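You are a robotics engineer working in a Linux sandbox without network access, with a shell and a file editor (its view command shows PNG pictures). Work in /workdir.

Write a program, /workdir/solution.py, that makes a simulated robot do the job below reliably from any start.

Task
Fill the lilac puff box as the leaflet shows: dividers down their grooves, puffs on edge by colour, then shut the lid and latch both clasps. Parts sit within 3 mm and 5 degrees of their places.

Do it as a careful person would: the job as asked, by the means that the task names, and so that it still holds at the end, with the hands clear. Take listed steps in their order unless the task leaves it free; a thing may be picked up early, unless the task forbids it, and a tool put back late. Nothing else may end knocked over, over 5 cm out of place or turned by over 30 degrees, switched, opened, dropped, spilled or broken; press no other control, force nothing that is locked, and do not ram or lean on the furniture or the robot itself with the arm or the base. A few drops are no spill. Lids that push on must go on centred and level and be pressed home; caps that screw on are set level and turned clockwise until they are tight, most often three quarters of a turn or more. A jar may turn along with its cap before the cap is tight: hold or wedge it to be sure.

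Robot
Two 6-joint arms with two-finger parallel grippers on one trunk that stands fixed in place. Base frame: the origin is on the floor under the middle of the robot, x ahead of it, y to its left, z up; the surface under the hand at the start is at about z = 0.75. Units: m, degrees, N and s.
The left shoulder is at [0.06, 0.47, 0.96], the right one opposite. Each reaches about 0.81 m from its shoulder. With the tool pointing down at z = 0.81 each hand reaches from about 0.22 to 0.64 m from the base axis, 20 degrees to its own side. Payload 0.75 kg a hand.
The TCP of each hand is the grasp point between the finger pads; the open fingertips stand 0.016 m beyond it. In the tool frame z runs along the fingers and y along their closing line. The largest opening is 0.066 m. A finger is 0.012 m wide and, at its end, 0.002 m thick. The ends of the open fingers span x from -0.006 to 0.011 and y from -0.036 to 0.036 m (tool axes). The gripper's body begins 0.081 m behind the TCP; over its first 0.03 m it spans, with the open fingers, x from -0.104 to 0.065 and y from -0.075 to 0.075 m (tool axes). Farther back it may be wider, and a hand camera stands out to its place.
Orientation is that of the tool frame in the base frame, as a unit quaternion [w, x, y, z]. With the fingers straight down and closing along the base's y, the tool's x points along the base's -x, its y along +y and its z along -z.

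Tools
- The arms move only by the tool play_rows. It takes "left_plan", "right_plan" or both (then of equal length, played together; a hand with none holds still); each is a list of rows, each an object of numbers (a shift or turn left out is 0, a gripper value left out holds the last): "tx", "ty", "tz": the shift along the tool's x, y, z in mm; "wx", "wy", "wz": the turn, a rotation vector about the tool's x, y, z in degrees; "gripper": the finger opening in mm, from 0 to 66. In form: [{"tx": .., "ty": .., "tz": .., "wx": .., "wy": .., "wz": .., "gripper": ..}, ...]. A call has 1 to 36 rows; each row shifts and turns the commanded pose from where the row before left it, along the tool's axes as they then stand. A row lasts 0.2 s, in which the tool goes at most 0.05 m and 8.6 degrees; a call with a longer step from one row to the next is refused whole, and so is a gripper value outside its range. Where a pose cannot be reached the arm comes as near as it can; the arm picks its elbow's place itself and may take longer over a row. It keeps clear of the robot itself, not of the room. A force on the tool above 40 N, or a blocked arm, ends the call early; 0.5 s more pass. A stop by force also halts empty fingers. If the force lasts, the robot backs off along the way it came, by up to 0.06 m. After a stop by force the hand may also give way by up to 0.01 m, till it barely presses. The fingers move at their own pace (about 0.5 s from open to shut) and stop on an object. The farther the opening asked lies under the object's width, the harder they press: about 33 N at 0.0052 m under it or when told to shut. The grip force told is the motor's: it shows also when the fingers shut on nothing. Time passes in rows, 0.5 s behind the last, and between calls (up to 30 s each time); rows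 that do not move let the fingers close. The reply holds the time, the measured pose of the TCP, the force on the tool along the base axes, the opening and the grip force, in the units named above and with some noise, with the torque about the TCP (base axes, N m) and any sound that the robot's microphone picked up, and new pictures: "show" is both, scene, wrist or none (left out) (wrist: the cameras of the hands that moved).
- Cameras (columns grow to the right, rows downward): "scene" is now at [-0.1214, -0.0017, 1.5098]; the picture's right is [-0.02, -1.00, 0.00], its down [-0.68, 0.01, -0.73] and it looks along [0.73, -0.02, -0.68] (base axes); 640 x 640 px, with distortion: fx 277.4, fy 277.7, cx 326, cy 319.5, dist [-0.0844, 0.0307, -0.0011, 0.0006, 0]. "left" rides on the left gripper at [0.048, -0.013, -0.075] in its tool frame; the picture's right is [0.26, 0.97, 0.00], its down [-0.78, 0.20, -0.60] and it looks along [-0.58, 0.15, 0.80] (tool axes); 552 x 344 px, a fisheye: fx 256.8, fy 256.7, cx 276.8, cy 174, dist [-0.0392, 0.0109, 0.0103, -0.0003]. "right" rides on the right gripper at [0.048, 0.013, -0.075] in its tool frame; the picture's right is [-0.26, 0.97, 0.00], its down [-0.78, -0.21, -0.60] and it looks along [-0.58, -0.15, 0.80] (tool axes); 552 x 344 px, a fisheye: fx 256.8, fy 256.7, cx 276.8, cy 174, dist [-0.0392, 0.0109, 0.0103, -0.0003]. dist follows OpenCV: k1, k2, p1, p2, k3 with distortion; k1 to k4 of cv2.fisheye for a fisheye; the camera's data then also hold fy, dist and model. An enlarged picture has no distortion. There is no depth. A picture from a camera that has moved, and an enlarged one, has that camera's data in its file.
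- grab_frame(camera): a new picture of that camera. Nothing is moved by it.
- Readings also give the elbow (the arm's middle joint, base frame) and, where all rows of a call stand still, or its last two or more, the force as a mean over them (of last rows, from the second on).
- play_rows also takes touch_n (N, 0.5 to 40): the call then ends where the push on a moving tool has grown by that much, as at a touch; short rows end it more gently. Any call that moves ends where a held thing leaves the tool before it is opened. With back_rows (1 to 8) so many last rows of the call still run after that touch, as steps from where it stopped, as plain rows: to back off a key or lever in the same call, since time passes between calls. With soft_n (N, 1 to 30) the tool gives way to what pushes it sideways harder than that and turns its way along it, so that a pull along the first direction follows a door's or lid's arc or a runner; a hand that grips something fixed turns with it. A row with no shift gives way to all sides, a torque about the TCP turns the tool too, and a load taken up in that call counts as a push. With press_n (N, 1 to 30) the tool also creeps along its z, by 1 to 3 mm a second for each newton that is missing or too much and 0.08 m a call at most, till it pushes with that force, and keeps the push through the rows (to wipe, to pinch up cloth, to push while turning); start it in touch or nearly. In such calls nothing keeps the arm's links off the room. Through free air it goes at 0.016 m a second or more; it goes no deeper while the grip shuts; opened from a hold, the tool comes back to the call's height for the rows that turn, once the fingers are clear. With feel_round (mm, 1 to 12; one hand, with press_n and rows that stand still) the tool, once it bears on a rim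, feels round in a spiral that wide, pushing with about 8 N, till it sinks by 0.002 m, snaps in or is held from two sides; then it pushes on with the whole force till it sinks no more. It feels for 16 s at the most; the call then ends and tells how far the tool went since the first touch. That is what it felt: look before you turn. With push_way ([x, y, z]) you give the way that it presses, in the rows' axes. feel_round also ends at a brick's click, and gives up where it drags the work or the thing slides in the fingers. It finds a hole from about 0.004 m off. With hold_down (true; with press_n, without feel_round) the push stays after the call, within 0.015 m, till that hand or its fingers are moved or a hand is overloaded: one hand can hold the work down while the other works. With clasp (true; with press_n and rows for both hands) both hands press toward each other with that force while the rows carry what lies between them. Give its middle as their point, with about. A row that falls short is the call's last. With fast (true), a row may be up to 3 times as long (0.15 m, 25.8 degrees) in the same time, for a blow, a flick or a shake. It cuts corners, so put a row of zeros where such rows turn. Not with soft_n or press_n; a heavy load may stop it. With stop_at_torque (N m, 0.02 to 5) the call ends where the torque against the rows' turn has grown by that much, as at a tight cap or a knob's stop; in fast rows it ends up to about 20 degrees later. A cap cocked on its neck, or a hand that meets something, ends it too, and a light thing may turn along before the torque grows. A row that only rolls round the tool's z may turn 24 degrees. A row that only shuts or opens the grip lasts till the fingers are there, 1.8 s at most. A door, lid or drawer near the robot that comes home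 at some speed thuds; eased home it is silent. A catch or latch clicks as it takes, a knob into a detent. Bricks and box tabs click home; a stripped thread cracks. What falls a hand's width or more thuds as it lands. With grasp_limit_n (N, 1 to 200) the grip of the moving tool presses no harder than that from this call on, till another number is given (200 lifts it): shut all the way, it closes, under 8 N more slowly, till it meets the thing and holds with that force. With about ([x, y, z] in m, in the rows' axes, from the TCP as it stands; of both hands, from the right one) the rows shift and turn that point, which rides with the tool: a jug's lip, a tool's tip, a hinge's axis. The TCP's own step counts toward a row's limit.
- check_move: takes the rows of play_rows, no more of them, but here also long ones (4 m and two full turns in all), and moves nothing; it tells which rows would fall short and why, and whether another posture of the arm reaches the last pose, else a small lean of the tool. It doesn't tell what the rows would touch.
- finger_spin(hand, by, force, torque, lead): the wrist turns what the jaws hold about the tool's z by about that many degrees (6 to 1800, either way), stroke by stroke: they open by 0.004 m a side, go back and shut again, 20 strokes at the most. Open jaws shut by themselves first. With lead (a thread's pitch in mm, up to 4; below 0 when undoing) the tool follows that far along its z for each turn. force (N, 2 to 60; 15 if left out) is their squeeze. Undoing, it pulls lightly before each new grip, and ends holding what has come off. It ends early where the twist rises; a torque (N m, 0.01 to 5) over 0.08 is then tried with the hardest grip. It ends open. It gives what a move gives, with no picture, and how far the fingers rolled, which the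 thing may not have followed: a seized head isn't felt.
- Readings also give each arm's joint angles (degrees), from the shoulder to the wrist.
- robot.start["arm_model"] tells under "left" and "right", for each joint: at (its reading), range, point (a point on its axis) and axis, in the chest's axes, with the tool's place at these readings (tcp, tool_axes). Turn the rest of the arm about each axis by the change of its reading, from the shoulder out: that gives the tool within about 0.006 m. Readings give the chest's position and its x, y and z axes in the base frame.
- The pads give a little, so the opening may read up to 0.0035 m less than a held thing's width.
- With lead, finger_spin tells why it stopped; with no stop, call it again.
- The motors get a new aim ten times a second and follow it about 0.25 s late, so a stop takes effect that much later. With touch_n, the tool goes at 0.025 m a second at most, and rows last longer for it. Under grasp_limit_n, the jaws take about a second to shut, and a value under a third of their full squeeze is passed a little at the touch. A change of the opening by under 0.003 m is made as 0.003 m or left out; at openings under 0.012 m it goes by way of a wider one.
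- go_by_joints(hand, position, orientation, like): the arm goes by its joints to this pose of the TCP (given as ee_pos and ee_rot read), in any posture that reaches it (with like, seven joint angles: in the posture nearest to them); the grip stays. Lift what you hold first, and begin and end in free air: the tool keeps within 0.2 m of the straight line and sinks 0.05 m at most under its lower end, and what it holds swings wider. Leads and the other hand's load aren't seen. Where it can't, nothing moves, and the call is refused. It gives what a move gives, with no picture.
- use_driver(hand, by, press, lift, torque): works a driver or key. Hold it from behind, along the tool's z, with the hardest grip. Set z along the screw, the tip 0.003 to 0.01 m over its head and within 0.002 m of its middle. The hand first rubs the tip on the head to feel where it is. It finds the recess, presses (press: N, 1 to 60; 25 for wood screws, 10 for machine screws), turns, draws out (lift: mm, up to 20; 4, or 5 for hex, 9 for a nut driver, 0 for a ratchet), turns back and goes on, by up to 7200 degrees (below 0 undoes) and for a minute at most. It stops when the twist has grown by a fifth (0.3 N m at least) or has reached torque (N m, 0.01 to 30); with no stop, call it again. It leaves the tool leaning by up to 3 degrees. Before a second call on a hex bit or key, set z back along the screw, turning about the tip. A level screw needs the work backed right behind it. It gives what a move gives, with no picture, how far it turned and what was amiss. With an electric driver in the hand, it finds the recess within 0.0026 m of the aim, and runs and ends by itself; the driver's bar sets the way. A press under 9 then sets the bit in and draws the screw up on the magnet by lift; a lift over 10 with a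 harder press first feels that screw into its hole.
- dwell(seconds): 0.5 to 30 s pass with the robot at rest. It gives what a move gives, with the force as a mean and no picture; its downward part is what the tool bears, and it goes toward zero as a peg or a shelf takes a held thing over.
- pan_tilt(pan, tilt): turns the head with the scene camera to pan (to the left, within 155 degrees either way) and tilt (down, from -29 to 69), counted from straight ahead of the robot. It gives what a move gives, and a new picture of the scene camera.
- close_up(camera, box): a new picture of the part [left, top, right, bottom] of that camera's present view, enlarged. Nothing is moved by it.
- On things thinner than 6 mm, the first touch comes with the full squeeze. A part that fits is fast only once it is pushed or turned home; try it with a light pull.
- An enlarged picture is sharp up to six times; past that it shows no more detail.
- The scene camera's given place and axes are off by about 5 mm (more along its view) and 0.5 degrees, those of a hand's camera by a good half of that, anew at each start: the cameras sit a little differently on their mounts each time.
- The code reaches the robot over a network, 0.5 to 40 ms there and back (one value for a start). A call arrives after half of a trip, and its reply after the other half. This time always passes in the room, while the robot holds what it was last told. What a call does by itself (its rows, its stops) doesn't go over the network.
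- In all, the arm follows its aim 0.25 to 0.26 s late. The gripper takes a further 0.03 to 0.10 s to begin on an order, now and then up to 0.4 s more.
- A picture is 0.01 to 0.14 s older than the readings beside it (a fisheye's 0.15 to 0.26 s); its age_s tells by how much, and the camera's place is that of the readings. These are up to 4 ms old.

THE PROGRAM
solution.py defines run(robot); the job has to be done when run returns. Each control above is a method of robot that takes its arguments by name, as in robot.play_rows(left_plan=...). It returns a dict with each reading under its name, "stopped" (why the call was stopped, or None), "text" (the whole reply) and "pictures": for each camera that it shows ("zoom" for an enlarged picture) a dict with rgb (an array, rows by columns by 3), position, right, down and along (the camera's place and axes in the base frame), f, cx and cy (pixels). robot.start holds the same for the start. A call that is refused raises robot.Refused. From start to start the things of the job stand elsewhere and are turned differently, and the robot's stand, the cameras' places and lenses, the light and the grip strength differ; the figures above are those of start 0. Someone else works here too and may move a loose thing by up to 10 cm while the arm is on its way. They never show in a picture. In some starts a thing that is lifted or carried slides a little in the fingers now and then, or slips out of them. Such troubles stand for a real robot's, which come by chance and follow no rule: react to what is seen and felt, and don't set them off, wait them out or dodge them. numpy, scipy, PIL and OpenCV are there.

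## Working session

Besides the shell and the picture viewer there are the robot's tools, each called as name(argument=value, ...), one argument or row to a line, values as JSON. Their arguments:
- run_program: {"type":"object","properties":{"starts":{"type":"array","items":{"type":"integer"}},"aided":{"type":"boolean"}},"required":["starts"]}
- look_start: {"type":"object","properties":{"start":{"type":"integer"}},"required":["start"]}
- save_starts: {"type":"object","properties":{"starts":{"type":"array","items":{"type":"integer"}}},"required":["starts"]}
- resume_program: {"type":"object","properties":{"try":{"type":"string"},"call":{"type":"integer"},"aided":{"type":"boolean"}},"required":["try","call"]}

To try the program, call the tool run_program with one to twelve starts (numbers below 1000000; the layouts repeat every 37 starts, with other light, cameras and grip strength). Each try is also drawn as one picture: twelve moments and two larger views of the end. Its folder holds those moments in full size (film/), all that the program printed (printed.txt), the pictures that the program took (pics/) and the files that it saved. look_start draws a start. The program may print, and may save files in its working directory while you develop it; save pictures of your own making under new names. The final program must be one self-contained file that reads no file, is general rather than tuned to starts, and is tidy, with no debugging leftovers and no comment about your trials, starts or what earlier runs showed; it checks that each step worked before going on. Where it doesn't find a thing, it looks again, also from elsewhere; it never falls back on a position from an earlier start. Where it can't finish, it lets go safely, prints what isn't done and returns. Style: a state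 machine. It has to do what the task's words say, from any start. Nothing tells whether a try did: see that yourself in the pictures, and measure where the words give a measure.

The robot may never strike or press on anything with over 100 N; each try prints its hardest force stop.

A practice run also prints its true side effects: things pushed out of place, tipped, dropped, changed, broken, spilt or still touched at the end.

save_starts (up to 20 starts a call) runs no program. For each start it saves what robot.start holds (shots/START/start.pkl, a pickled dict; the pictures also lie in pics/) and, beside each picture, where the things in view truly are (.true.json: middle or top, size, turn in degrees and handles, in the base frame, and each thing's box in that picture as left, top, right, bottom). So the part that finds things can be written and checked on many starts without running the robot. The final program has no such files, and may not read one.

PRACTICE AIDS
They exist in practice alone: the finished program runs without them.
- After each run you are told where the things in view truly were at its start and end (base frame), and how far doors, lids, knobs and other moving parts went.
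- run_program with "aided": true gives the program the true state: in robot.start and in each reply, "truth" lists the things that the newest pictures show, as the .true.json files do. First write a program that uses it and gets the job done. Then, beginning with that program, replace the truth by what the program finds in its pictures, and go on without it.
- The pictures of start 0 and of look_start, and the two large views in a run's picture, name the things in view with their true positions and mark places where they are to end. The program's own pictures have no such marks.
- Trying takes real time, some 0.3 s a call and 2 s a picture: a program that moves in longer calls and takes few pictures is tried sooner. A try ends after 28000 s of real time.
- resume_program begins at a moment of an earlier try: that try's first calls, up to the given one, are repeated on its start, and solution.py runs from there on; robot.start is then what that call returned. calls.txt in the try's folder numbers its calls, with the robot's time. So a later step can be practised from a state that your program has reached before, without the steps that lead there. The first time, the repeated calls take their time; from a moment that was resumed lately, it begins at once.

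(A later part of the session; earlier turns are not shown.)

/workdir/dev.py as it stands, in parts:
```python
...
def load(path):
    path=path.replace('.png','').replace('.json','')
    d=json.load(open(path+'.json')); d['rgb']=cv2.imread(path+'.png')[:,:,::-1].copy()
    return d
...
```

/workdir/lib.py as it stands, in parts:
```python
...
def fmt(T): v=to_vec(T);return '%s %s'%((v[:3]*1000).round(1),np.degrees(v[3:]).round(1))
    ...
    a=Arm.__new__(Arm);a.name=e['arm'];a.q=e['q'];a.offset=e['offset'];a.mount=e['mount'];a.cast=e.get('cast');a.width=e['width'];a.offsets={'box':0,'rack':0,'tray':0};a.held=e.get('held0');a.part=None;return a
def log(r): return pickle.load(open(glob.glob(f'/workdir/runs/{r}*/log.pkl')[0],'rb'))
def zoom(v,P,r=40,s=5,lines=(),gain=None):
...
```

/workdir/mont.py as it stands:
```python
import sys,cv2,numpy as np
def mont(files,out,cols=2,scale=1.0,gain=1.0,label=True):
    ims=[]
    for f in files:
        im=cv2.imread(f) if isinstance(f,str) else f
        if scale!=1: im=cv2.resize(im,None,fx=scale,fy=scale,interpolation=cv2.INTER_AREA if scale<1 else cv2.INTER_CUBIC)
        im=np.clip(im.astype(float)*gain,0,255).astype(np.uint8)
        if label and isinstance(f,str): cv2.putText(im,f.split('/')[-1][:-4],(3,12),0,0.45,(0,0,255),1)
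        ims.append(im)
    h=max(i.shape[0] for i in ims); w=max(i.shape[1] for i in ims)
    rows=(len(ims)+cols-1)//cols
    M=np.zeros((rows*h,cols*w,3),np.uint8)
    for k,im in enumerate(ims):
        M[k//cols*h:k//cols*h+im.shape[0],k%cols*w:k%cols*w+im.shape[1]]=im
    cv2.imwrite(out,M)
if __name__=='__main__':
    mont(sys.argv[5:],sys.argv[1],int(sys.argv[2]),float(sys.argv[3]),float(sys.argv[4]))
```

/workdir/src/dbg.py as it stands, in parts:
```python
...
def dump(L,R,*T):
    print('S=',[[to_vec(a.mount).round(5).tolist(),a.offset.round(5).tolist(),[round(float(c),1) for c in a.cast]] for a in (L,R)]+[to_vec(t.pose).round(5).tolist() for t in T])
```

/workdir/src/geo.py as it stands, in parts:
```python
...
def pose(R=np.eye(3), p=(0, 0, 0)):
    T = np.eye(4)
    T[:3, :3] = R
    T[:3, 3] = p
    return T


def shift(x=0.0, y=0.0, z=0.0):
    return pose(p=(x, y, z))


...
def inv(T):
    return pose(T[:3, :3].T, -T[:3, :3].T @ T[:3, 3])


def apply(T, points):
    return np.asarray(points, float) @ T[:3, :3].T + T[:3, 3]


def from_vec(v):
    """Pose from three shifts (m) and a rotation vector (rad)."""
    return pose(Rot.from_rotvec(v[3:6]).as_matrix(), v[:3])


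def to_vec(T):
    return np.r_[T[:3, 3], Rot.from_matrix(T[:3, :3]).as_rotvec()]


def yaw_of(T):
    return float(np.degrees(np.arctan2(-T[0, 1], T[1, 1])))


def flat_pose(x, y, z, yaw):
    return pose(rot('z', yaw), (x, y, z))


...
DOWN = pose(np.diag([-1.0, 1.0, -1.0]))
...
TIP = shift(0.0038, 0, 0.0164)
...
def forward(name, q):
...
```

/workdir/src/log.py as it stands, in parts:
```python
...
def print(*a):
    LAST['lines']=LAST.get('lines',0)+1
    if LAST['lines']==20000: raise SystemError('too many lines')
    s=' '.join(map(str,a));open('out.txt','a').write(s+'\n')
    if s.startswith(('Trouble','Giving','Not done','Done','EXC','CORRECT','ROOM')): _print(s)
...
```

View /workdir/v/a.jpg

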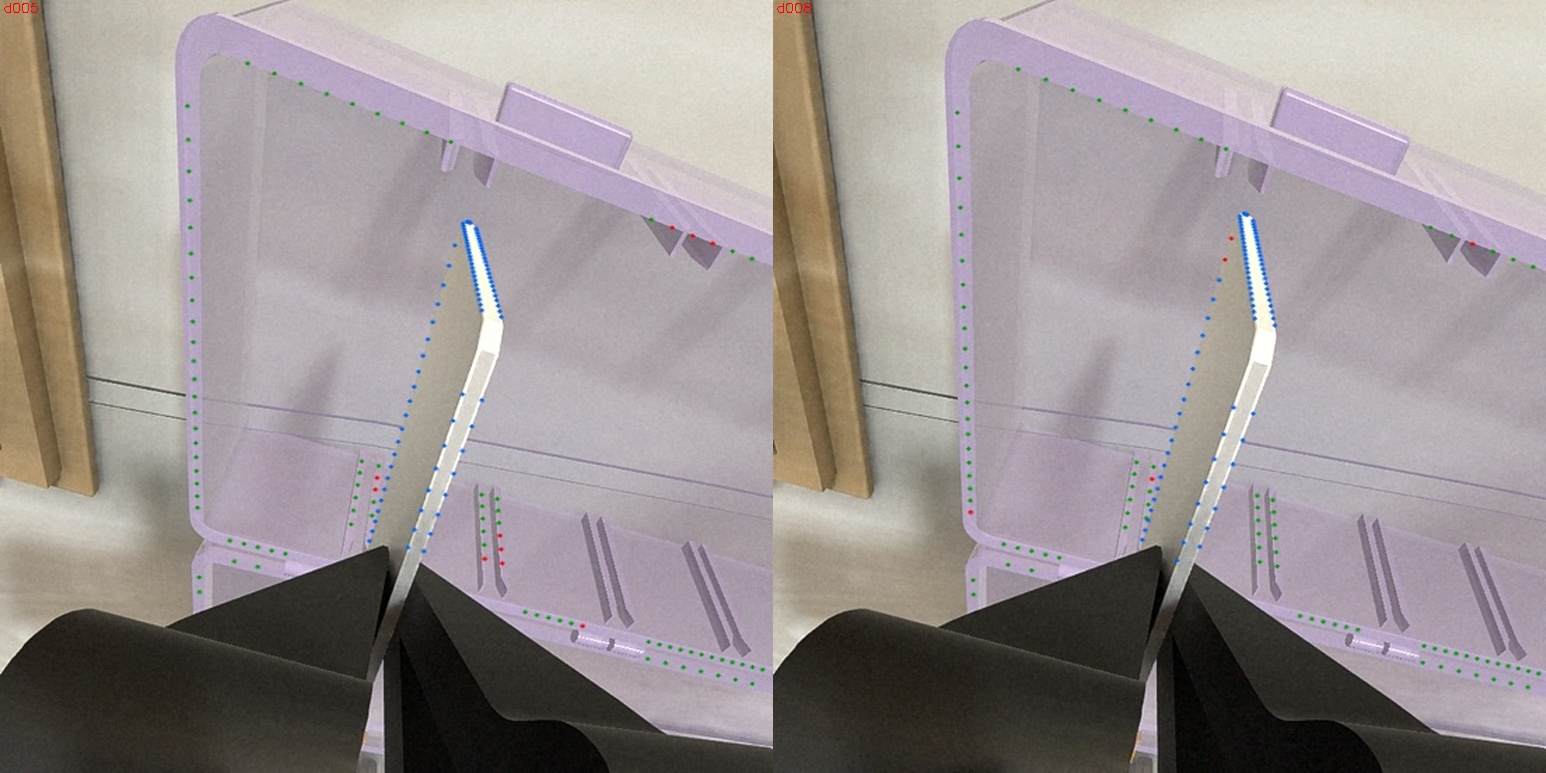

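```bash
cd /workdir && cat > t34.py <<'E'
from lib import *
import sys
np.set_printoptions(precision=1,suppress=True,linewidth=200)
def show(r,a,b,ref):
    L=log(r);e0=L[ref]
    M=inv(e0['T'])@inv(e0['mount'])   # tool in box frame by vision
    off=L[ref+1]['offset']
    B=forward(e0['arm'],e0['q']+off)@inv(M)
    print(r,'offset',np.degrees(off))
    for i in range(a,b):
        e=L[i]
        if e.get('thing')!='box' or e['arm']!=e0['arm']: continue
        vis=inv(e['T'])@inv(e['mount'])@TIP@DOWN;rd=inv(B)@forward(e['arm'],e['q']+off)@TIP@DOWN
        print(i,e['ok'],'vis',fmt(vis),'vis-read',(vis-rd)[:3,3]*1000,np.degrees(to_vec(vis@inv(rd))[3:]),'q',np.degrees(e['q']))
if __name__=='__main__':
    show('030_start2/',4,19,5) if len(sys.argv)<2 else show(sys.argv[1],*map(int,sys.argv[2:]))
E
sed -i "s#runs/{r}\*/log.pkl#runs/{r.rstrip(\"/\") if r.endswith(\"/\") else r+\"*\"}/log.pkl#" lib.py; python t34.py; python t34.py 030_start5/ 4 23 5
```

```text
030_start2/ offset [-0.1  0.3  0.1  2.6 -1.4 -1.5]
4 True vis [ -0.1 -87.6 119.5] [  0.  -17.   -0.2] vis-read [-0.   0.6  0.5] [-0.   0.6 -0.1] q [-59.1  48.8  47.7  12.2  74.7 -55.5]
5 True vis [  3.2 -86.2 102.2] [  0.2 -17.5   0.7] vis-read [-0.  0.  0.] [-0.  0.  0.] q [-58.7  49.9  48.8  12.4  72.7 -56.5]
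6 True vis [ -0.7 -91.8  88.9] [  0.3 -15.4   0.7] vis-read [ 0.9 -0.8 -1.3] [ 0.7 -0.3  0.2] q [-58.5  51.5  47.4   9.8  73.1 -55.6]
7 True vis [  3.1 -86.4 117. ] [ -0.3 -19.1   0.5] vis-read [ 0.2  0.3 -0.7] [ 0.1 -0.2  0.2] q [-59.   47.7  50.1  13.2  72.2 -56.7]
8 True vis [  2.2 -86.6  99.9] [  0.1 -18.6   0.6] vis-read [ 0.5  0.  -0.3] [ 0.1 -0.5  0.2] q [-59.   49.1  50.7  13.   71.  -57.1]
9 True vis [ -0.4 -89.   77.5] [  0.6 -16.3   1.2] vis-read [ 3.6 -0.6 -1.9] [ 0.8 -0.5  1. ] q [-58.8  50.8  51.   10.8  70.  -56.5]
10 True vis [  1.7 -89.6  42.6] [ -0.1 -13.4   0. ] vis-read [ 3.3 -1.4 -2.6] [ 1.1 -0.   0.8] q [-57.6  54.1  51.    8.1  67.1 -54.2]
11 True vis [  1.1 -84.8 116.8] [ -0.9 -18.7   0.8] vis-read [ 1.9  1.3 -0.5] [ 0.  -0.1  0.8] q [-59.   46.6  52.3  12.6  70.8 -56.5]
12 True vis [  2.5 -87.1  97.4] [ -0.3 -18.4   0.7] vis-read [ 2.4  1.  -0.5] [ 0.3 -0.6  0.9] q [-58.9  48.8  51.7  12.3  69.8 -56.5]
13 True vis [  0.1 -89.   77.9] [  0.4 -15.9   1.1] vis-read [ 5.5 -0.1 -1.8] [ 1.  -0.6  1.6] q [-58.7  50.5  51.6  10.2  69.6 -55.6]
14 True vis [  1.6 -89.7  38.8] [ -0.2 -12.8   0.2] vis-read [ 3.6 -1.  -2.7] [ 1.2 -0.   1.4] q [-57.4  54.5  51.    7.4  66.8 -53.4]
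15 True vis [  3.3 -83.2 115.8] [ -1.2 -17.8   0.8] vis-read [ 2.5  1.3 -0.2] [ 0.2 -0.1  1.2] q [-58.4  46.6  52.3  11.4  70.7 -55.2]
16 True vis [  5.3 -86.8  96.8] [ -0.7 -17.4   1. ] vis-read [ 2.6  1.1 -0.2] [ 0.1 -0.1  1.4] q [-58.5  49.4  50.7  11.5  70.3 -55.4]
17 True vis [ -0.3 -88.2  73.1] [ -0.6 -14.5   0.9] vis-read [ 5.   0.3 -1.6] [0.2 0.1 1.7] q [-58.4  50.9  51.6   9.2  69.2 -54.7]
18 False vis [  1.1 -88.9  36.7] [ -0.2 -11.5   0.1] vis-read [ 4.3 -2.7 -1.5] [0.2 0.4 1.5] q [-57.4  55.2  49.9   7.1  68.2 -52.7]
030_start5/ offset [ 0.   0.1  0.  -1.7  0.4 -3.7]
4 True vis [ -3.5 -91.4 116.1] [ -0.5 -25.1  -0.7] vis-read [0.1 0.5 0.3] [-0.1  0.6 -0.1] q [-54.8  51.1  46.4  26.2  72.5 -67.9]
5 True vis [  3.  -86.3 104.3] [ -0.4 -24.9   0.6] vis-read [-0. -0. -0.] [ 0.  0. -0.] q [-53.7  51.3  47.9  25.6  70.9 -68.6]
6 True vis [ -0.6 -88.8  83.3] [  0.5 -22.1   1.2] vis-read [ 2.7 -0.8 -1.5] [ 0.6 -0.1  0.7] q [-53.4  53.3  47.2  22.8  70.7 -67.8]
7 False vis [  2.5 -89.7  43.6] [ -0.1 -19.7   0.2] vis-read [ 2.2 -3.2 -1.7] [0.7 0.1 0.4] q [-52.2  56.1  48.8  20.7  66.1 -66.8]
8 True vis [  2.3 -24.7  87.5] [ -1.1 -19.1   0.2] vis-read [ 0.9 -0.6  0.1] [-0.2  0.3  0.2] q [-49.   39.8  71.5  20.9  59.1 -65.9]
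11 True vis [ -2.2 -47.2 120.3] [  0.6 -16.5  -0.4] vis-read [ 0.5 -1.2  0.1] [0.1 0.4 0.1] q [-49.9  43.5  57.7  17.6  71.4 -61.8]
12 True vis [  0.3 -43.  104.2] [ -0.3 -17.3   0.6] vis-read [ 0.4 -1.1 -0.2] [-0.2  0.1  0.2] q [-49.5  43.   61.7  18.3  67.  -63.6]
13 True vis [ -4.3 -44.8  86. ] [  0.2 -15.    0.6] vis-read [ 1.9 -1.6  2.8] [ 0.1 -0.3  0.7] q [-49.2  45.   61.6  15.8  66.4 -62.4]
14 False vis [ -1.6 -45.1  44.4] [ -0.1 -11.9  -0.6] vis-read [ 1.6 -1.1  2.4] [ 0.3 -0.2  0.2] q [-47.9  49.4  61.   12.8  63.1 -60. ]
15 True vis [-0.8 12.3 85.3] [ -0.9 -11.7  -0.3] vis-read [ 1.1 -2.  -0.1] [-0.   0.2  0.4] q [-44.4  35.5  78.4  12.7  58.6 -57.1]
18 True vis [  1.4   2.6 122.2] [  0.1 -16.4  -0.3] vis-read [1.3 0.6 0.2] [-0.   0.8  0.3] q [-47.1  33.9  74.6  18.3  63.  -61.3]
19 True vis [  2.4   0.3 104.6] [ -0.3 -16.9   0.4] vis-read [1.5 0.7 0.2] [-0.   0.3  0.2] q [-47.1  35.5  75.4  18.5  60.4 -62.9]
20 True vis [-3.7 -0.6 86.3] [  0.  -14.8   0.6] vis-read [4.4 0.  2.9] [ 0.1 -0.4  0.2] q [-47.   37.2  76.1  16.   59.4 -62.2]
21 True vis [-1.  -1.5 44.4] [ -0.2 -11.4  -0.1] vis-read [3.8 0.7 2.6] [ 0.4 -0.2 -0.1] q [-45.5  42.1  75.2  12.7  56.2 -59.5]
22 True vis [ 1.4 56.7 85. ] [ -0.8 -10.4   0.5] vis-read [4.4 1.1 0.8] [ 0.1  0.6 -0.1] q [-41.4  29.8  88.7  12.   54.2 -56. ]
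```

```bash
cd /workdir && sed -n '45,58p' runs/030_start10/out.txt | cut -c1-140; echo; sed -n '45,70p' runs/030_start27/out.txt | cut -c1-140; python mont.py v/a.jpg 3 0.85 1 runs/030_start10/d0{05,19,22,23}.jpg runs/030_start27/d0{19,23}.jpg
```

```text
  18 l rack ok  s 0.59 n 53 moved [ 1.8 -0.7  0.1] tip [ -0.5 -37.9  78. ] [ -0.1 -36.3  -0.1]
STATE seat_divider call 69 t 108 goal 3
  19 l box NO  s 0.10 n 20 moved [-0.3  3.1 -0.3] tip [  0.5 -43.6 116.8] [  0.3 -40.9   0. ]
  20 l box ok {'wide': True} s 0.86 n 143 moved [13.  20.3  0. ] tip [-68.4  28.6 226.7] [-0.  -9.9  0.2]
  21 l box ok  s 0.56 n 105 moved [ 2.7  0.2 -0.1] tip [ -2.2 -50.  117.1] [ -0.6 -41.1  -0. ]
  21    held ok s 0.91 n 77 by [ 0.9  0.5 -0.1] [-0.1  0.6 -0.5] at [ -0.9 -49.6 108.5] [-0.7 -4.3 -0.8]
  22 l box ok  s 0.51 n 75 moved [-0.6 -1.  -0.1] tip [  0.5 -43.6 102.3] [  0.  -41.8   0.5]
  22    held ok s 0.88 n 75 by [-0.1  0.   0.3] [0.  0.1 0. ] at [  1.7 -43.1  94. ] [-0.2 -5.  -0.1]
  23 l box NO  s 0.35 n 52 moved [ 5.1  1.3 -1. ] tip [ -1.8 -43.   87.6] [  0.2 -39.9   0.9]
  23    held ok s 0.71 n 60 by [1.  0.  0.7] [0.  1.3 0. ] at [  0.1 -42.5  80. ] [-0.2 -1.8  0.3]
    ends [-44.02 -42.88  51.68  45.94 -42.36  54.44]
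STATE seat_divider call 82 t 126 goal 3
  24 l box ok  s 0.57 n 103 moved [-1.4  2.  -0.5] tip [  2.  -46.3 117.4] [  0.4 -42.9   0.9]
  24    held ok s 0.88 n 74 by [-1.4  0.1 -0. ] [-0.6  0.1  0.4] at [  1.7 -46.1 111.4] [-0.7 -4.7  0.8]

  18 l rack ok  s 0.90 n 78 moved [-0.5 -0.7  0. ] tip [  2.8 -38.4  75.5] [  0.  -16.3  -0.6]
STATE seat_divider call 74 t 115 goal 2
  19 l box NO  s 0.13 n 23 moved [ 0.9  4.6 -0.4] tip [ -3.6  -0.7 118. ] [  0.1 -21.   -0.5]
  20 l box ok {'wide': True} s 0.87 n 159 moved [30.5  9.4 -0.2] tip [-44.7  30.1 224.2] [-0.2 -9.7  0.5]
  21 l box ok  s 0.84 n 148 moved [-1.1 -0.6 -0. ] tip [  3.   -0.6 122.8] [  0.  -20.5   0.2]
  21    held ok s 0.95 n 89 by [-1.5 -0.5  0. ] [ 0.3 -0.2 -0.1] at [  2.5  -1.  113.9] [ 0.3 -4.7  0.2]
  22 l box ok  s 0.84 n 112 moved [ 1.6 -0.3 -0.1] tip [  2.8  -1.  105.3] [ -0.5 -21.1  -0.2]
  22    held ok s 0.90 n 92 by [-0.1 -0.  -0.1] [-0.   0.2 -0. ] at [ 2.4 -1.6 96.3] [-0.2 -5.2 -0.3]
  23 l box ok  s 0.46 n 46 moved [ 1.4 -0.5  0. ] tip [-0.1  0.2 86.7] [ -0.7 -19.4   0.7]
  23    held ok s 0.78 n 76 by [3.1 0.2 0.9] [ 0.2 -8.2  0.2] at [ 2.2 -0.2 78.8] [ -0.3 -11.7   0.8]
    ends [-36.35  -0.95  43.28  51.77   0.3   61.52]
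STATE seat_divider call 91 t 139 goal 2
  24 l box ok  s 0.88 n 135 moved [-2.5  0.5  0.1] tip [  4.7   1.9 118.4] [ -0.3 -12.3  -0. ]
  24    held ok s 1.00 n 99 by [ 0.  -0.2 -0. ] [-0.  -1.  -0.3] at [  5.7   1.2 112.2] [ 0.2 -5.6 -0.2]
  25 l box ok  s 0.86 n 78 moved [ 1.9 -0.4 -0.1] tip [ 1.5  1.7 97. ] [ -0.4 -12.4   0.1]
  25    held ok s 1.00 n 97 by [-0.   0.   0.1] [ 0.   0.1 -0. ] at [ 2.4  1.1 90.8] [ 0.1 -5.5 -0.1]
  26 l box ok  s 0.84 n 61 moved [ 0.9 -0.3 -0. ] tip [-3.8 -1.1 91. ] [ -1.5 -10.2   0.5]
  26    held NO s 0.63 n 42 by [0. 0. 0.] [0. 0. 0.] at [-3.1 -1.9 84.9] [-1.  -3.3  0.2]
    ends [-46.44  -2.5   55.29  43.4   -2.21  60.55]
STATE seat_divider call 101 t 152 goal 2
  27 l box ok  s 0.83 n 119 moved [-2.3 -0.4  0.2] tip [  1.9   1.9 113.3] [ -0.2 -10.7   0. ]
  27    held ok s 0.95 n 80 by [ 1.7  0.  -0.1] [-2.2 -5.5  0. ] at [  4.1   1.2 109.1] [-1.9 -9.4 -0.3]
  28 l box ok  s 0.87 n 62 moved [ 2.3 -0.2 -0. ] tip [-0.5  0.2 95.9] [ 1.8 -6.7  0.4]
  28    held ok s 0.62 n 42 by [-0.2  0.   3.9] [ 0.  -0.1 -0. ] at [ 0.8 -0.4 95.5] [ 0.1 -5.5  0.2]
  29 l box ok  s 0.72 n 31 moved [ 3.4 -0.4 -0. ] tip [-8.5  0.4 82.3] [ 1.2 -4.   0.3]
  29    held NO s 0.49 n 29 by [0. 0. 0.] [0. 0. 0.] at [-7.2 -0.3 81.9] [-0.5 -2.9  0.1]
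```

View /workdir/v/a.jpg

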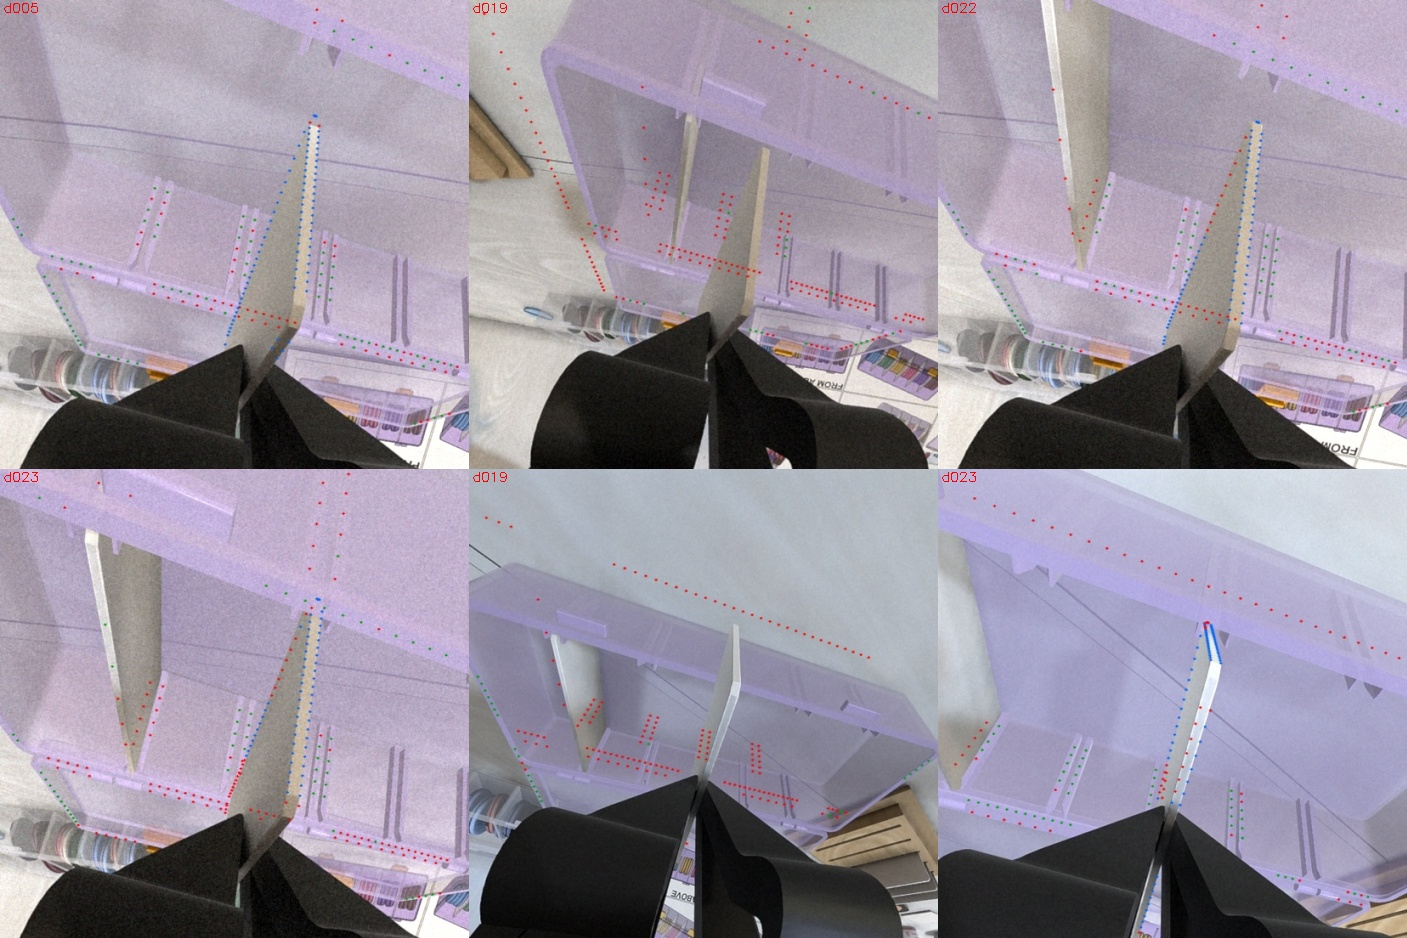

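```bash
cd /workdir && cat > t35.py <<'E'
from lib import *
import re
np.set_printoptions(precision=1,suppress=True,linewidth=200)
def truth(i):
    t=json.load(open(f'/workdir/shots/{i%37}/pics/000_scene.true.json'))['things']
    b=[x for x in t if 'box' in x['name']][0];dv=[x for x in t if x['name']=='divider'];pf=[x for x in t if 'cushion' in x['name']]
    P={'brown':[],}
    tr=flat_pose(*np.mean([x['centre'] for x in pf],0)[:2],0.75,pf[0]['yaw'])
    # tray: ten listed puffs; find the centre that puts them on slots
    pts=np.array([x['centre'] for x in pf]);loc=apply(inv(tr),pts);c=(loc.max(0)+loc.min(0))/2
    return dict(box=flat_pose(*b['centre'][:2],0.75,b['yaw']+90)@shift(0.0021),rack=flat_pose(*np.mean([x['centre'] for x in dv],0)[:2],0.75,dv[0]['yaw']+90),tray=tr@shift(c[0],c[1]))
D=[]
for d in sorted(glob.glob('runs/027_*')+glob.glob('runs/030_*')):
    try: L=pickle.load(open(d+'/log.pkl','rb'))
    except Exception: continue
    s=int(d.split('start')[1]);t=truth(s);seen=set()
    for i,e in enumerate(L):
        th=e.get('thing')
        if not th or not e['ok'] or (th=='box' and i>4): continue
        true=t[th]@inv(e['T'])@inv(e['mount']);rd=forward(e['arm'],e['q'])
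        D.append((d,e['arm'],th,e['q'],true,i))
        if (th,e['arm']) in seen or th=='rack': continue
        seen.add((th,e['arm']))
        print(d[5:],e['arm'][0],th,'true-read',(true-rd)[:3,3]*1000,np.degrees(to_vec(true@inv(rd))[3:]),'belief-read',(e['tool1']-rd)[:3,3]*1000,'thing err',(e['pose']-t[th])[:2,3]*1000,'%.1f'%(yaw_of(e['pose'])-yaw_of(t[th])))
pickle.dump(D,open('v/hand.pkl','wb'))
E
python t35.py
```

```text
027_start0 l box true-read [-1.   1.1 -1.4] [-1.   1.1  2.4] belief-read [-2.7 -2.  -1.4] thing err [-1.8 -3. ] -0.6
027_start0 r tray true-read [2.1 0.  0.5] [-0.7  1.4 -0.5] belief-read [-4.9 -2.7  0.5] thing err [-7.  -2.7] 0.1
027_start1 l box true-read [-3.6 -5.8 -0.6] [-1.8 -0.9 -1. ] belief-read [ 3.  -7.1 -0.6] thing err [ 6.7 -1.1] 0.3
027_start1 r tray true-read [ 1.7 -3.3 -0.4] [-1.1  1.2 -4.1] belief-read [-2.9 -6.4 -0.4] thing err [-4.7 -3.1] 0.5
027_start13 l box true-read [-5.4 -4.8 -3.8] [-1.1  1.  -1. ] belief-read [-2.9 -4.5 -3.8] thing err [2.6 0.4] 1.1
027_start13 r tray true-read [ 2.1  1.2 -0.1] [-0.4  0.1  1.3] belief-read [-0.2 -0.6 -0.1] thing err [-2.3 -1.7] -0.0
027_start18 l box true-read [ 1.9 -2.8 -0.5] [ 1.6 -2.5 -3.4] belief-read [ 8.3  3.8 -0.5] thing err [6.3 7. ] 1.5
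027_start26 l box true-read [ 1.8  0.4 -1.3] [ 2.4 -1.4 -4.7] belief-read [ 5.2  6.  -1.3] thing err [3.9 6.1] 1.5
027_start26 r tray true-read [-0.5 -1.8 -0.4] [ 0.3  1.2 -3.5] belief-read [-2.8 -1.6 -0.4] thing err [-2.3  0.2] 1.4
027_start27 l box true-read [ 0.  -5.4 -1.3] [ 3.9 -4.7 -4.4] belief-read [16.  10.7 -1.3] thing err [16.3 17.2] 1.6
027_start3 l box true-read [-3.1 -3.1  0.2] [-0.3 -0.9 -4. ] belief-read [ 3.  -2.2  0.2] thing err [6.1 0.9] 2.0
027_start3 r tray true-read [3.1 1.2 0.1] [-0.3  0.4 -0.3] belief-read [-1.2 -0.8  0.1] thing err [-4.2 -2.1] 0.8
027_start5 l box true-read [ 0.3  4.9 -0.9] [-1.8  2.2  5.3] belief-read [-7.9 -2.7 -0.9] thing err [-8.3 -7.5] -1.5
027_start5 r tray true-read [-4.7  4.2  4. ] [ 3.2 -0.1  0.1] belief-read [-0.4 10.3  4. ] thing err [4.2 6. ] -0.3
027_start9 l box true-read [-2.5 -5.1  0.5] [-0.4 -1.4 -4.4] belief-read [ 4.5 -3.4  0.5] thing err [8.4 3. ] 1.6
030_start0 l box true-read [-0.9  1.  -1.1] [-1.1  1.4  2.4] belief-read [-3.9 -2.5 -1.1] thing err [-3.1 -3.4] -0.7
030_start0 r tray true-read [ 2.2 -0.3  0.6] [-0.6  1.2 -0.6] belief-read [-4.4 -2.6  0.6] thing err [-6.6 -2.2] 0.1
030_start1 l box true-read [-3.6 -5.8 -0.5] [-1.7 -1.  -0.9] belief-read [ 3.4 -6.5 -0.5] thing err [ 7.  -0.5] 0.5
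030_start1 r tray true-read [ 0.9 -3.3 -0.3] [-0.9  0.7 -4.1] belief-read [-1.3 -5.7 -0.3] thing err [-2.3 -2.5] 0.6
030_start10 l box true-read [-0.8 -8.7  0.9] [ 2.  -5.5 -0.6] belief-read [18.3  4.8  0.9] thing err [19.2 13.4] -0.0
030_start13 l box true-read [-6.1 -4.7 -3.8] [-1.   0.9 -1. ] belief-read [-2.8 -4.3 -3.8] thing err [3.2 0.5] 0.9
030_start13 r tray true-read [2.8 1.4 0.1] [-0.3  0.1  1.2] belief-read [-0.4 -0.3  0.1] thing err [-3.2 -1.7] -0.1
030_start14 l box true-read [ 1.8  2.3 -0.9] [ 2.5 -0.1 -0.8] belief-read [ 1.3  8.3 -0.9] thing err [-0.3  6.1] 0.4
030_start14 r tray true-read [1.7 1.9 1.6] [-0.9 -0.6  2.6] belief-read [ 1.7 -2.   1.6] thing err [-0.1 -3.7] -0.6
030_start18 l box true-read [ 2.2 -3.3  0. ] [ 1.8 -2.5 -3.5] belief-read [8.6 4.5 0. ] thing err [6.4 8. ] 1.8
030_start18 r tray true-read [ 3.2 -1.2  1. ] [-1.2  0.2  0.8] belief-read [-0.4 -3.   1. ] thing err [-3.5 -1.9] 0.9
030_start2 l box true-read [ 0.1 -2.7  0.1] [ 0.6 -1.8  1. ] belief-read [6.5 2.4 0.1] thing err [6.4 5.1] 0.0
030_start26 l box true-read [ 1.7  0.3 -1.2] [ 2.6 -1.2 -4.6] belief-read [ 4.8  6.3 -1.2] thing err [4.1 6.3] 1.8
030_start26 r tray true-read [ 1.1 -1.4 -0.9] [ 0.1  2.  -3.6] belief-read [-5.3 -2.1 -0.9] thing err [-6.3 -0.7] 1.4
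030_start27 l box true-read [ 0.5 -5.8  0.9] [ 4.1 -4.2 -4.7] belief-read [15.2 10.5  0.9] thing err [15.6 17.3] 1.7
030_start35 l box true-read [-3.1 -2.3  0.7] [ 0.2 -1.1 -0.8] belief-read [ 3.6 -0.2  0.7] thing err [6.6 2. ] -0.2
030_start35 r tray true-read [-4.2  5.5  1.1] [ 4.1 -0.4 -3.8] belief-read [ 1.5 10.6  1.1] thing err [5.7 5.1] -0.2
030_start5 l box true-read [ 0.1  4.  -0.4] [-1.4  2.2  5.4] belief-read [-8.  -2.4 -0.4] thing err [-8.1 -6.5] -2.0
030_start5 r tray true-read [-5.2  4.1  3.9] [ 3.1 -0.2  0.1] belief-read [ 0.  10.   3.9] thing err [5.3 5.9] -0.3
030_start8 l box true-read [ 0.9  1.5 -0.6] [ 1.2  0.1 -0.7] belief-read [-0.2  3.4 -0.6] thing err [-1.1  1.9] 0.1
```

```bash
cd /workdir && cat > t36.py <<'E'
from lib import *
from scipy.optimize import least_squares
np.set_printoptions(precision=1,suppress=True,linewidth=200)
D=pickle.load(open('v/hand.pkl','rb'))
models={
 'joints':(6,lambda n,q,x:forward(n,q+x)),
 'wrist+base':(6,lambda n,q,x:pose(p=x[:3]/5)@forward(n,q+np.r_[0,0,0,x[3:]])),
 'tool':(6,lambda n,q,x:forward(n,q)@from_vec(x*[.2,.2,.2,1,1,1])),
 'wristrot+pos':(6,lambda n,q,x:pose(forward(n,q+np.r_[0,0,0,x[3:]])[:3,:3],forward(n,q)[:3,3]+x[:3]/5)),
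 'joints+tool3':(9,lambda n,q,x:forward(n,q+x[:6])@pose(p=x[6:]/5)),
}
for d in sorted({r[0] for r in D}):
  for arm in('left',):
    R=[r for r in D if r[0]==d and r[1]==arm and r[5]<40]
    if len(R)<8 or d.startswith('runs/027'): continue
    out=[]
    for name,(k,f) in models.items():
        def res(x):
            o=[]
            for r in R:
                T=f(arm,r[3],x);o.append(np.r_[(T-r[4])[:3,3]*1000,np.degrees(to_vec(r[4]@inv(T))[3:])*[3,3,1.5]])
            return np.r_[np.ravel(o),x*3]
        s=least_squares(res,np.zeros(k),loss='soft_l1');e=res(s.x)[:-k].reshape(-1,6)
        out.append('%s %.1f/%.2f'%(name,np.sqrt((e[:,:3]**2).sum(1).mean()),np.sqrt(((e[:,3:5]/3)**2).sum(1).mean())))
        if name=='joints': j=np.degrees(s.x)
    print(d[5:],len(R),' | '.join(out),j)
E
python t36.py
```

```text
030_start0 13 joints 1.2/0.28 | wrist+base 1.4/0.31 | tool 1.4/0.53 | wristrot+pos 1.4/0.29 | joints+tool3 0.8/0.29 [ 0.6 -0.1  0.  -1.5  0.1 -1.4]
030_start1 13 joints 2.5/0.33 | wrist+base 1.2/0.30 | tool 2.4/0.55 | wristrot+pos 2.5/0.30 | joints+tool3 1.2/0.34 [-0.2 -1.   1.5 -0.4 -2.3  0. ]
030_start13 13 joints 3.4/0.51 | wrist+base 2.2/0.50 | tool 3.5/0.91 | wristrot+pos 3.5/0.51 | joints+tool3 1.4/0.51 [ 0.4 -0.9  1.1 -1.6 -1.8  1.2]
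030_start14 13 joints 1.9/0.36 | wrist+base 1.5/0.32 | tool 1.8/0.70 | wristrot+pos 1.8/0.29 | joints+tool3 1.1/0.31 [-0.5  0.7 -1.1  1.6  1.6  1.3]
030_start18 13 joints 1.4/0.32 | wrist+base 2.3/0.29 | tool 1.5/0.80 | wristrot+pos 1.5/0.27 | joints+tool3 0.6/0.31 [-1.4  0.2 -0.2  3.2 -0.1  1.8]
030_start26 11 joints 1.3/0.30 | wrist+base 2.0/0.28 | tool 0.9/0.70 | wristrot+pos 0.9/0.26 | joints+tool3 0.8/0.30 [-0.8  0.6 -0.7  2.4  0.9  4. ]
030_start35 11 joints 0.9/0.19 | wrist+base 1.5/0.25 | tool 1.8/0.47 | wristrot+pos 1.2/0.23 | joints+tool3 0.7/0.19 [-0.6 -0.1 -0.   0.9 -0.3  0.3]
030_start5 13 joints 1.3/0.29 | wrist+base 2.3/0.26 | tool 2.5/0.76 | wristrot+pos 2.6/0.25 | joints+tool3 0.9/0.26 [ 1.2  0.2 -0.6 -2.8  1.2 -3.4]
```

```bash
cd /workdir && cat >> t36.py <<'E'
print('--- prediction of relative motion at the lid (mm)')
for d in sorted({r[0] for r in D}):
  L=pickle.load(open(d+'/log.pkl','rb'))
  P=[(a,b) for a,b in zip(L,L[1:]) if a['state']==b['state']=='shut_lid' and a.get('ok') and b.get('ok') and np.linalg.norm(to_vec(inv(a['tool'])@b['tool'])[3:])>0.6]
  for a,b in P[:1]:
    arm=a['arm'];R=[r for r in D if r[0]==d and r[1]==arm and (r[5]<40 or arm=='right')];out=[]
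    for name,(k,f) in models.items():
        def res(x):
            o=[]
            for r in R:
                T=f(arm,r[3],x);o.append(np.r_[(T-r[4])[:3,3]*1000,np.degrees(to_vec(r[4]@inv(T))[3:])*[3,3,1.5]])
            return np.r_[np.ravel(o),x*3]
        x=least_squares(res,np.zeros(k),loss='soft_l1').x
        A,Bv=(inv(e['T'])@inv(e['mount']) for e in (a,b));pred=A@inv(f(arm,a['q'],x))@f(arm,b['q'],x)
        out.append('%s %s'%(name,((pred-Bv)[:3,3]*1000).round(0)))
    print(d[5:],arm[0],' | '.join(out),'now',((inv(a['pose'])@b['tool']-Bv)[:3,3]*1000).round(0))
E
python t36.py | sed -n '/---/,$p'
```

```text
--- prediction of relative motion at the lid (mm)
027_start1 l joints [-2. -4. -1.] | wrist+base [-0. -2. -0.] | tool [-0. -8.  0.] | wristrot+pos [ -1. -12.   3.] | joints+tool3 [ 2. -4. -3.] now [-1. -2. -1.]
027_start13 l joints [-4. -9. -2.] | wrist+base [ -2. -10.  -2.] | tool [ -9. -19.  -2.] | wristrot+pos [ -7. -20.   2.] | joints+tool3 [-2. -0. -9.] now [-2. -7. -3.]
027_start3 l joints [-4. -1. -1.] | wrist+base [-3.  1. -0.] | tool [-3. -2.  1.] | wristrot+pos [-2. -4.  1.] | joints+tool3 [ 1.  2. -6.] now [-1. -2. -2.]
030_start0 l joints [-1.  2. -2.] | wrist+base [-1.  0. -2.] | tool [-5. -3. -6.] | wristrot+pos [-6. -2. -4.] | joints+tool3 [-2.  4. -3.] now [-1.  4. -3.]
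030_start13 r joints [ 5. -0.  5.] | wrist+base [4. 0. 5.] | tool [ 3. -0.  6.] | wristrot+pos [ 4. -1.  5.] | joints+tool3 [4. 2. 6.] now [-4. -4. -3.]
030_start14 l joints [8. 1. 1.] | wrist+base [ 6.  2. -0.] | tool [10. 11.  1.] | wristrot+pos [12. 10. -1.] | joints+tool3 [ 2.  7. -1.] now [ 1.  2. -6.]
030_start18 r joints [ 2. -3.  3.] | wrist+base [ 2. -3.  3.] | tool [ 2. -8.  4.] | wristrot+pos [ 3. -9.  4.] | joints+tool3 [-5. -4.  5.] now [-3. -5. -2.]
030_start26 r joints [ 8. -3.  4.] | wrist+base [ 7. -1.  3.] | tool [ 7. -9. -0.] | wristrot+pos [ 4. -9. -2.] | joints+tool3 [10.  3.  6.] now [  1. -10.  -1.]
030_start35 l joints [-0. -1. -1.] | wrist+base [ 0.  1. -0.] | tool [0. 2. 2.] | wristrot+pos [3. 0. 1.] | joints+tool3 [ 0. -0. -2.] now [-0.  2. -1.]
030_start5 l joints [6. 1. 1.] | wrist+base [ 5. -3.  0.] | tool [-3. -5. -6.] | wristrot+pos [-7. -2. -6.] | joints+tool3 [-2. -3.  4.] now [ 1.  0. -1.]
```

```bash
cd /workdir && for s in 13 18 26 35 5; do echo == $s; sed -n '/STATE shut_lid/,/STATE finish/p' runs/030_start$s/out.txt | cut -c1-135 | grep -v "^     [56]" | head -$([ $s = 35 ] && echo 30 || echo 17); done
```

```text
== 13
STATE shut_lid call 507 t 716 goal 11
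LID right (58, -70, -80) 3.4444444444444446
  135 r box ok  s 0.67 n 90 moved [ 0.5 -2.2 -0. ] tip [ 29.5 -90.3 124.4] [-0.6 -4.   0.1]
  136 r box ok  s 0.46 n 48 moved [-2.3 -1.  -0.6] tip [ 126.2 -158.8   62.9] [ 35.9 -50.5  63.7]
  heard thud
STATE latch call 525 t 748 goal 11
LATCH 0 right 20 2.0
  137 r box ok {'wide': True} s 0.75 n 63 moved [2.4 5.3 3.1] tip [-41.4  66.8 129.6] [ -1.4 -31.3  88.6]
    front 0.07521834729309274
  138 r box ok  s 0.77 n 57 moved [ 1.  -1.8  0.3] tip [-39.7  73.3  88.7] [ -1.3 -32.3  91.6]
  heard click
  stopped stopped in row 1 (right hand): the force on the tool passed its limit at 40 N (the readings are from after the stop); the com
  139 r box ok {'wide': True} s 0.77 n 67 moved [ 6.1  5.9 -1.4] tip [-46.7  63.4 128.6] [ -0.3 -32.1  93. ]
    front 0.06166331434818412
STATE latch call 541 t 769 goal 11
LATCH 1 right 10 1.0
  140 r box ok {'wide': True} s 0.64 n 115 moved [ 4.3 16.5 -0.5] tip [-41.9 -91.9 134.9] [ -7.8 -25.6  90.5]
== 18
STATE shut_lid call 637 t 850 goal 11
LID right (58, -62, -80) 3.0
  163 r box ok  s 0.81 n 108 moved [ 1.  -1.7 -0. ] tip [ 29.9 -90.4 123.7] [-0.7 -4.1  0.2]
  164 r box ok  s 0.81 n 65 moved [-2.2 -1.4 -0.7] tip [ 126.9 -155.3   67.8] [ 32.1 -52.8  56.8]
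  heard thud
STATE latch call 655 t 881 goal 11
LATCH 0 right 20 2.0
  165 r box ok {'wide': True} s 0.71 n 60 moved [10.  14.4  3.7] tip [-46.4  64.7 131.3] [ -1.2 -32.3  87.7]
    front 0.0743000040148565
  166 r box ok  s 0.68 n 46 moved [-1.8 -0.1 -0.2] tip [-36.1  70.5  94. ] [ -0.7 -32.6  91.4]
  167 r box ok {'wide': True} s 0.72 n 61 moved [10.4  8.4  0.7] tip [-48.7  60.6 131.6] [ -1.2 -31.4  90.8]
    front 0.06612501086848195
STATE latch call 672 t 920 goal 11
LATCH 0 right 10 1.0
  168 r box ok {'wide': True} s 0.58 n 52 moved [-1.2 -9.5  1. ] tip [-40.7  80.8 130.4] [ -8.7 -23.4  89.4]
    front 0.0649743311656854
  169 r box ok  s 0.80 n 64 moved [ 3.   4.6 -0.4] tip [-41.4  65.   88.2] [ -9.3 -23.9  91.3]
== 26
STATE shut_lid call 503 t 686 goal 11
LID right (58, -62, -80) 3.0
  137 r box ok  s 0.79 n 101 moved [ 1.2 -0.2  0. ] tip [ 29.3 -90.1 124. ] [-0.2 -4.3 -0.1]
  138 r box ok  s 0.49 n 51 moved [ 0.  -7.8  0. ] tip [ 120.4 -150.8   62. ] [ 32.2 -51.9  54.8]
  heard thud
STATE latch call 521 t 718 goal 11
LATCH 0 left 10 1.0
  139 l box ok {'wide': True} s 0.75 n 124 moved [ 8.2 17.9  2.6] tip [-47.9  65.7 127.2] [  7.2 -23.9 -92.9]
    front 0.07430043786526609
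  140 l box ok  s 0.75 n 123 moved [ 1.3  1.1 -0.2] tip [-38.5  77.9  87.8] [  8.8 -24.4 -90.5]
  heard click
  141 l box ok {'wide': True} s 0.66 n 107 moved [  2.7 -10.   -0.3] tip [-42.5  87.1 138.6] [  7.2 -25.  -89.2]
    front 0.062180701984559064
STATE latch call 538 t 753 goal 11
LATCH 1 right 10 1.0
  142 r box ok {'wide': True} s 0.65 n 97 moved [-4.5  1.3 -1.5] tip [-33.2 -80.7 130.8] [ -8.5 -24.4  92.2]
    front 0.07523020240270586
== 35
STATE shut_lid call 600 t 826 goal 11
LID left (58, -70, -80) 0.4444444444444444
  162 l box ok  s 0.77 n 93 moved [ 0.7 -5.8 -0.3] tip [ 26.9 100.6 122.1] [ 1.1 -4.1 -0.1]
  163 l box ok  s 0.57 n 73 moved [-0.3  1.  -0. ] tip [121.  159.6  61. ] [-35.2 -50.5 -63.1]
  heard thud
STATE latch call 619 t 864 goal 11
LATCH 0 left 10 1.0
  164 l box ok {'wide': True} s 0.75 n 128 moved [  4.5 -13.7  -3.8] tip [-49.9  88.  132.5] [  9.2 -24.3 -86.6]
    front 0.0731842533653287
  165 l box ok  s 0.82 n 133 moved [-0.5  1.  -0.1] tip [-39.5  77.9  87.5] [  8.9 -24.  -90.4]
  166 l box ok {'wide': True} s 0.72 n 116 moved [ 3.5 -5.2  0.1] tip [-42.1  82.1 141.6] [  8.  -25.6 -89.4]
    front 0.06563612851104728
STATE latch call 636 t 904 goal 11
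LATCH 0 left 10 1.0
  167 l box ok {'wide': True} s 0.73 n 119 moved [-0.1  1.3 -0. ] tip [-38.2  77.2 133.5] [  8.6 -24.6 -90.5]
    front 0.06551385234917542
  168 l box ok  s 0.84 n 137 moved [ 2.3  0.1 -0.3] tip [-38.8  76.7  91.7] [  9.1 -25.3 -90.4]
  169 l box ok {'wide': True} s 0.69 n 118 moved [ 4.4 -4.6  0. ] tip [-45.2  86.8 130.6] [  8.2 -24.1 -89.5]
    front 0.0657924566053462
STATE latch call 653 t 941 goal 11
LATCH 0 left 10 1.0
  170 l box ok {'wide': True} s 0.76 n 123 moved [-1.   0.3  0. ] tip [-38.2  78.  132.2] [  8.4 -24.3 -90.4]
    front 0.06554220487735402
  171 l box ok  s 0.84 n 137 moved [ 1.9  0.7 -0.3] tip [-39.7  77.1  89.8] [  9.1 -24.7 -90.5]
  172 l box ok {'wide': True} s 0.78 n 133 moved [  6.3 -14.1  -0.4] tip [-48.   96.8 125.6] [  8.2 -23.3 -88.9]
    front 0.06580522108462017
STATE latch call 670 t 979 goal 11
LATCH 0 left 10 1.0
  173 l box ok {'wide': True} s 0.78 n 134 moved [-1.8  6.8  0. ] tip [-38.8  74.3 129.3] [  8.6 -23.3 -90.4]
    front 0.06577737414106753
== 5
STATE shut_lid call 653 t 932 goal 11
LID left (58, -70, -80) 0.4444444444444444
  166 l box NO  s 0.21 n 24 moved [ 0.6 -7.9 -1.1] tip [ 31.4  89.7 124.7] [ 0.2 -3.8 -0.3]
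  167 l box ok {'wide': True} s 0.91 n 187 moved [-17.5 -11.4  -1.9] tip [ 18.5   7.8 220.8] [-0.5 -9.9  1.9]
  168 l box ok  s 0.77 n 96 moved [ 1.7  0.8 -0.1] tip [ 30.5  89.2 125.6] [ 0.1 -4.6  0.1]
  169 l box ok  s 0.53 n 63 moved [ 1.  -0.1 -0.1] tip [119.7 161.2  58.7] [-35.4 -50.  -62.7]
  heard thud
STATE latch call 676 t 973 goal 11
LATCH 0 left 10 1.0
  170 l box ok {'wide': True} s 0.63 n 112 moved [  2.4 -14.3  -2.2] tip [-47.5  91.6 130.7] [  8.3 -23.5 -87.8]
    front 0.07364972829159265
  171 l box ok  s 0.79 n 132 moved [-0.1  1.7 -0. ] tip [-38.6  78.4  87.5] [  9.  -24.  -90.1]
  heard click
  172 l box ok {'wide': True} s 0.64 n 114 moved [ 4.3 -4.5  0.2] tip [-41.9  84.1 135.5] [  7.9 -25.1 -89.5]
    front 0.06182981314872672
STATE latch call 690 t 991 goal 11
LATCH 1 right 10 1.0
```

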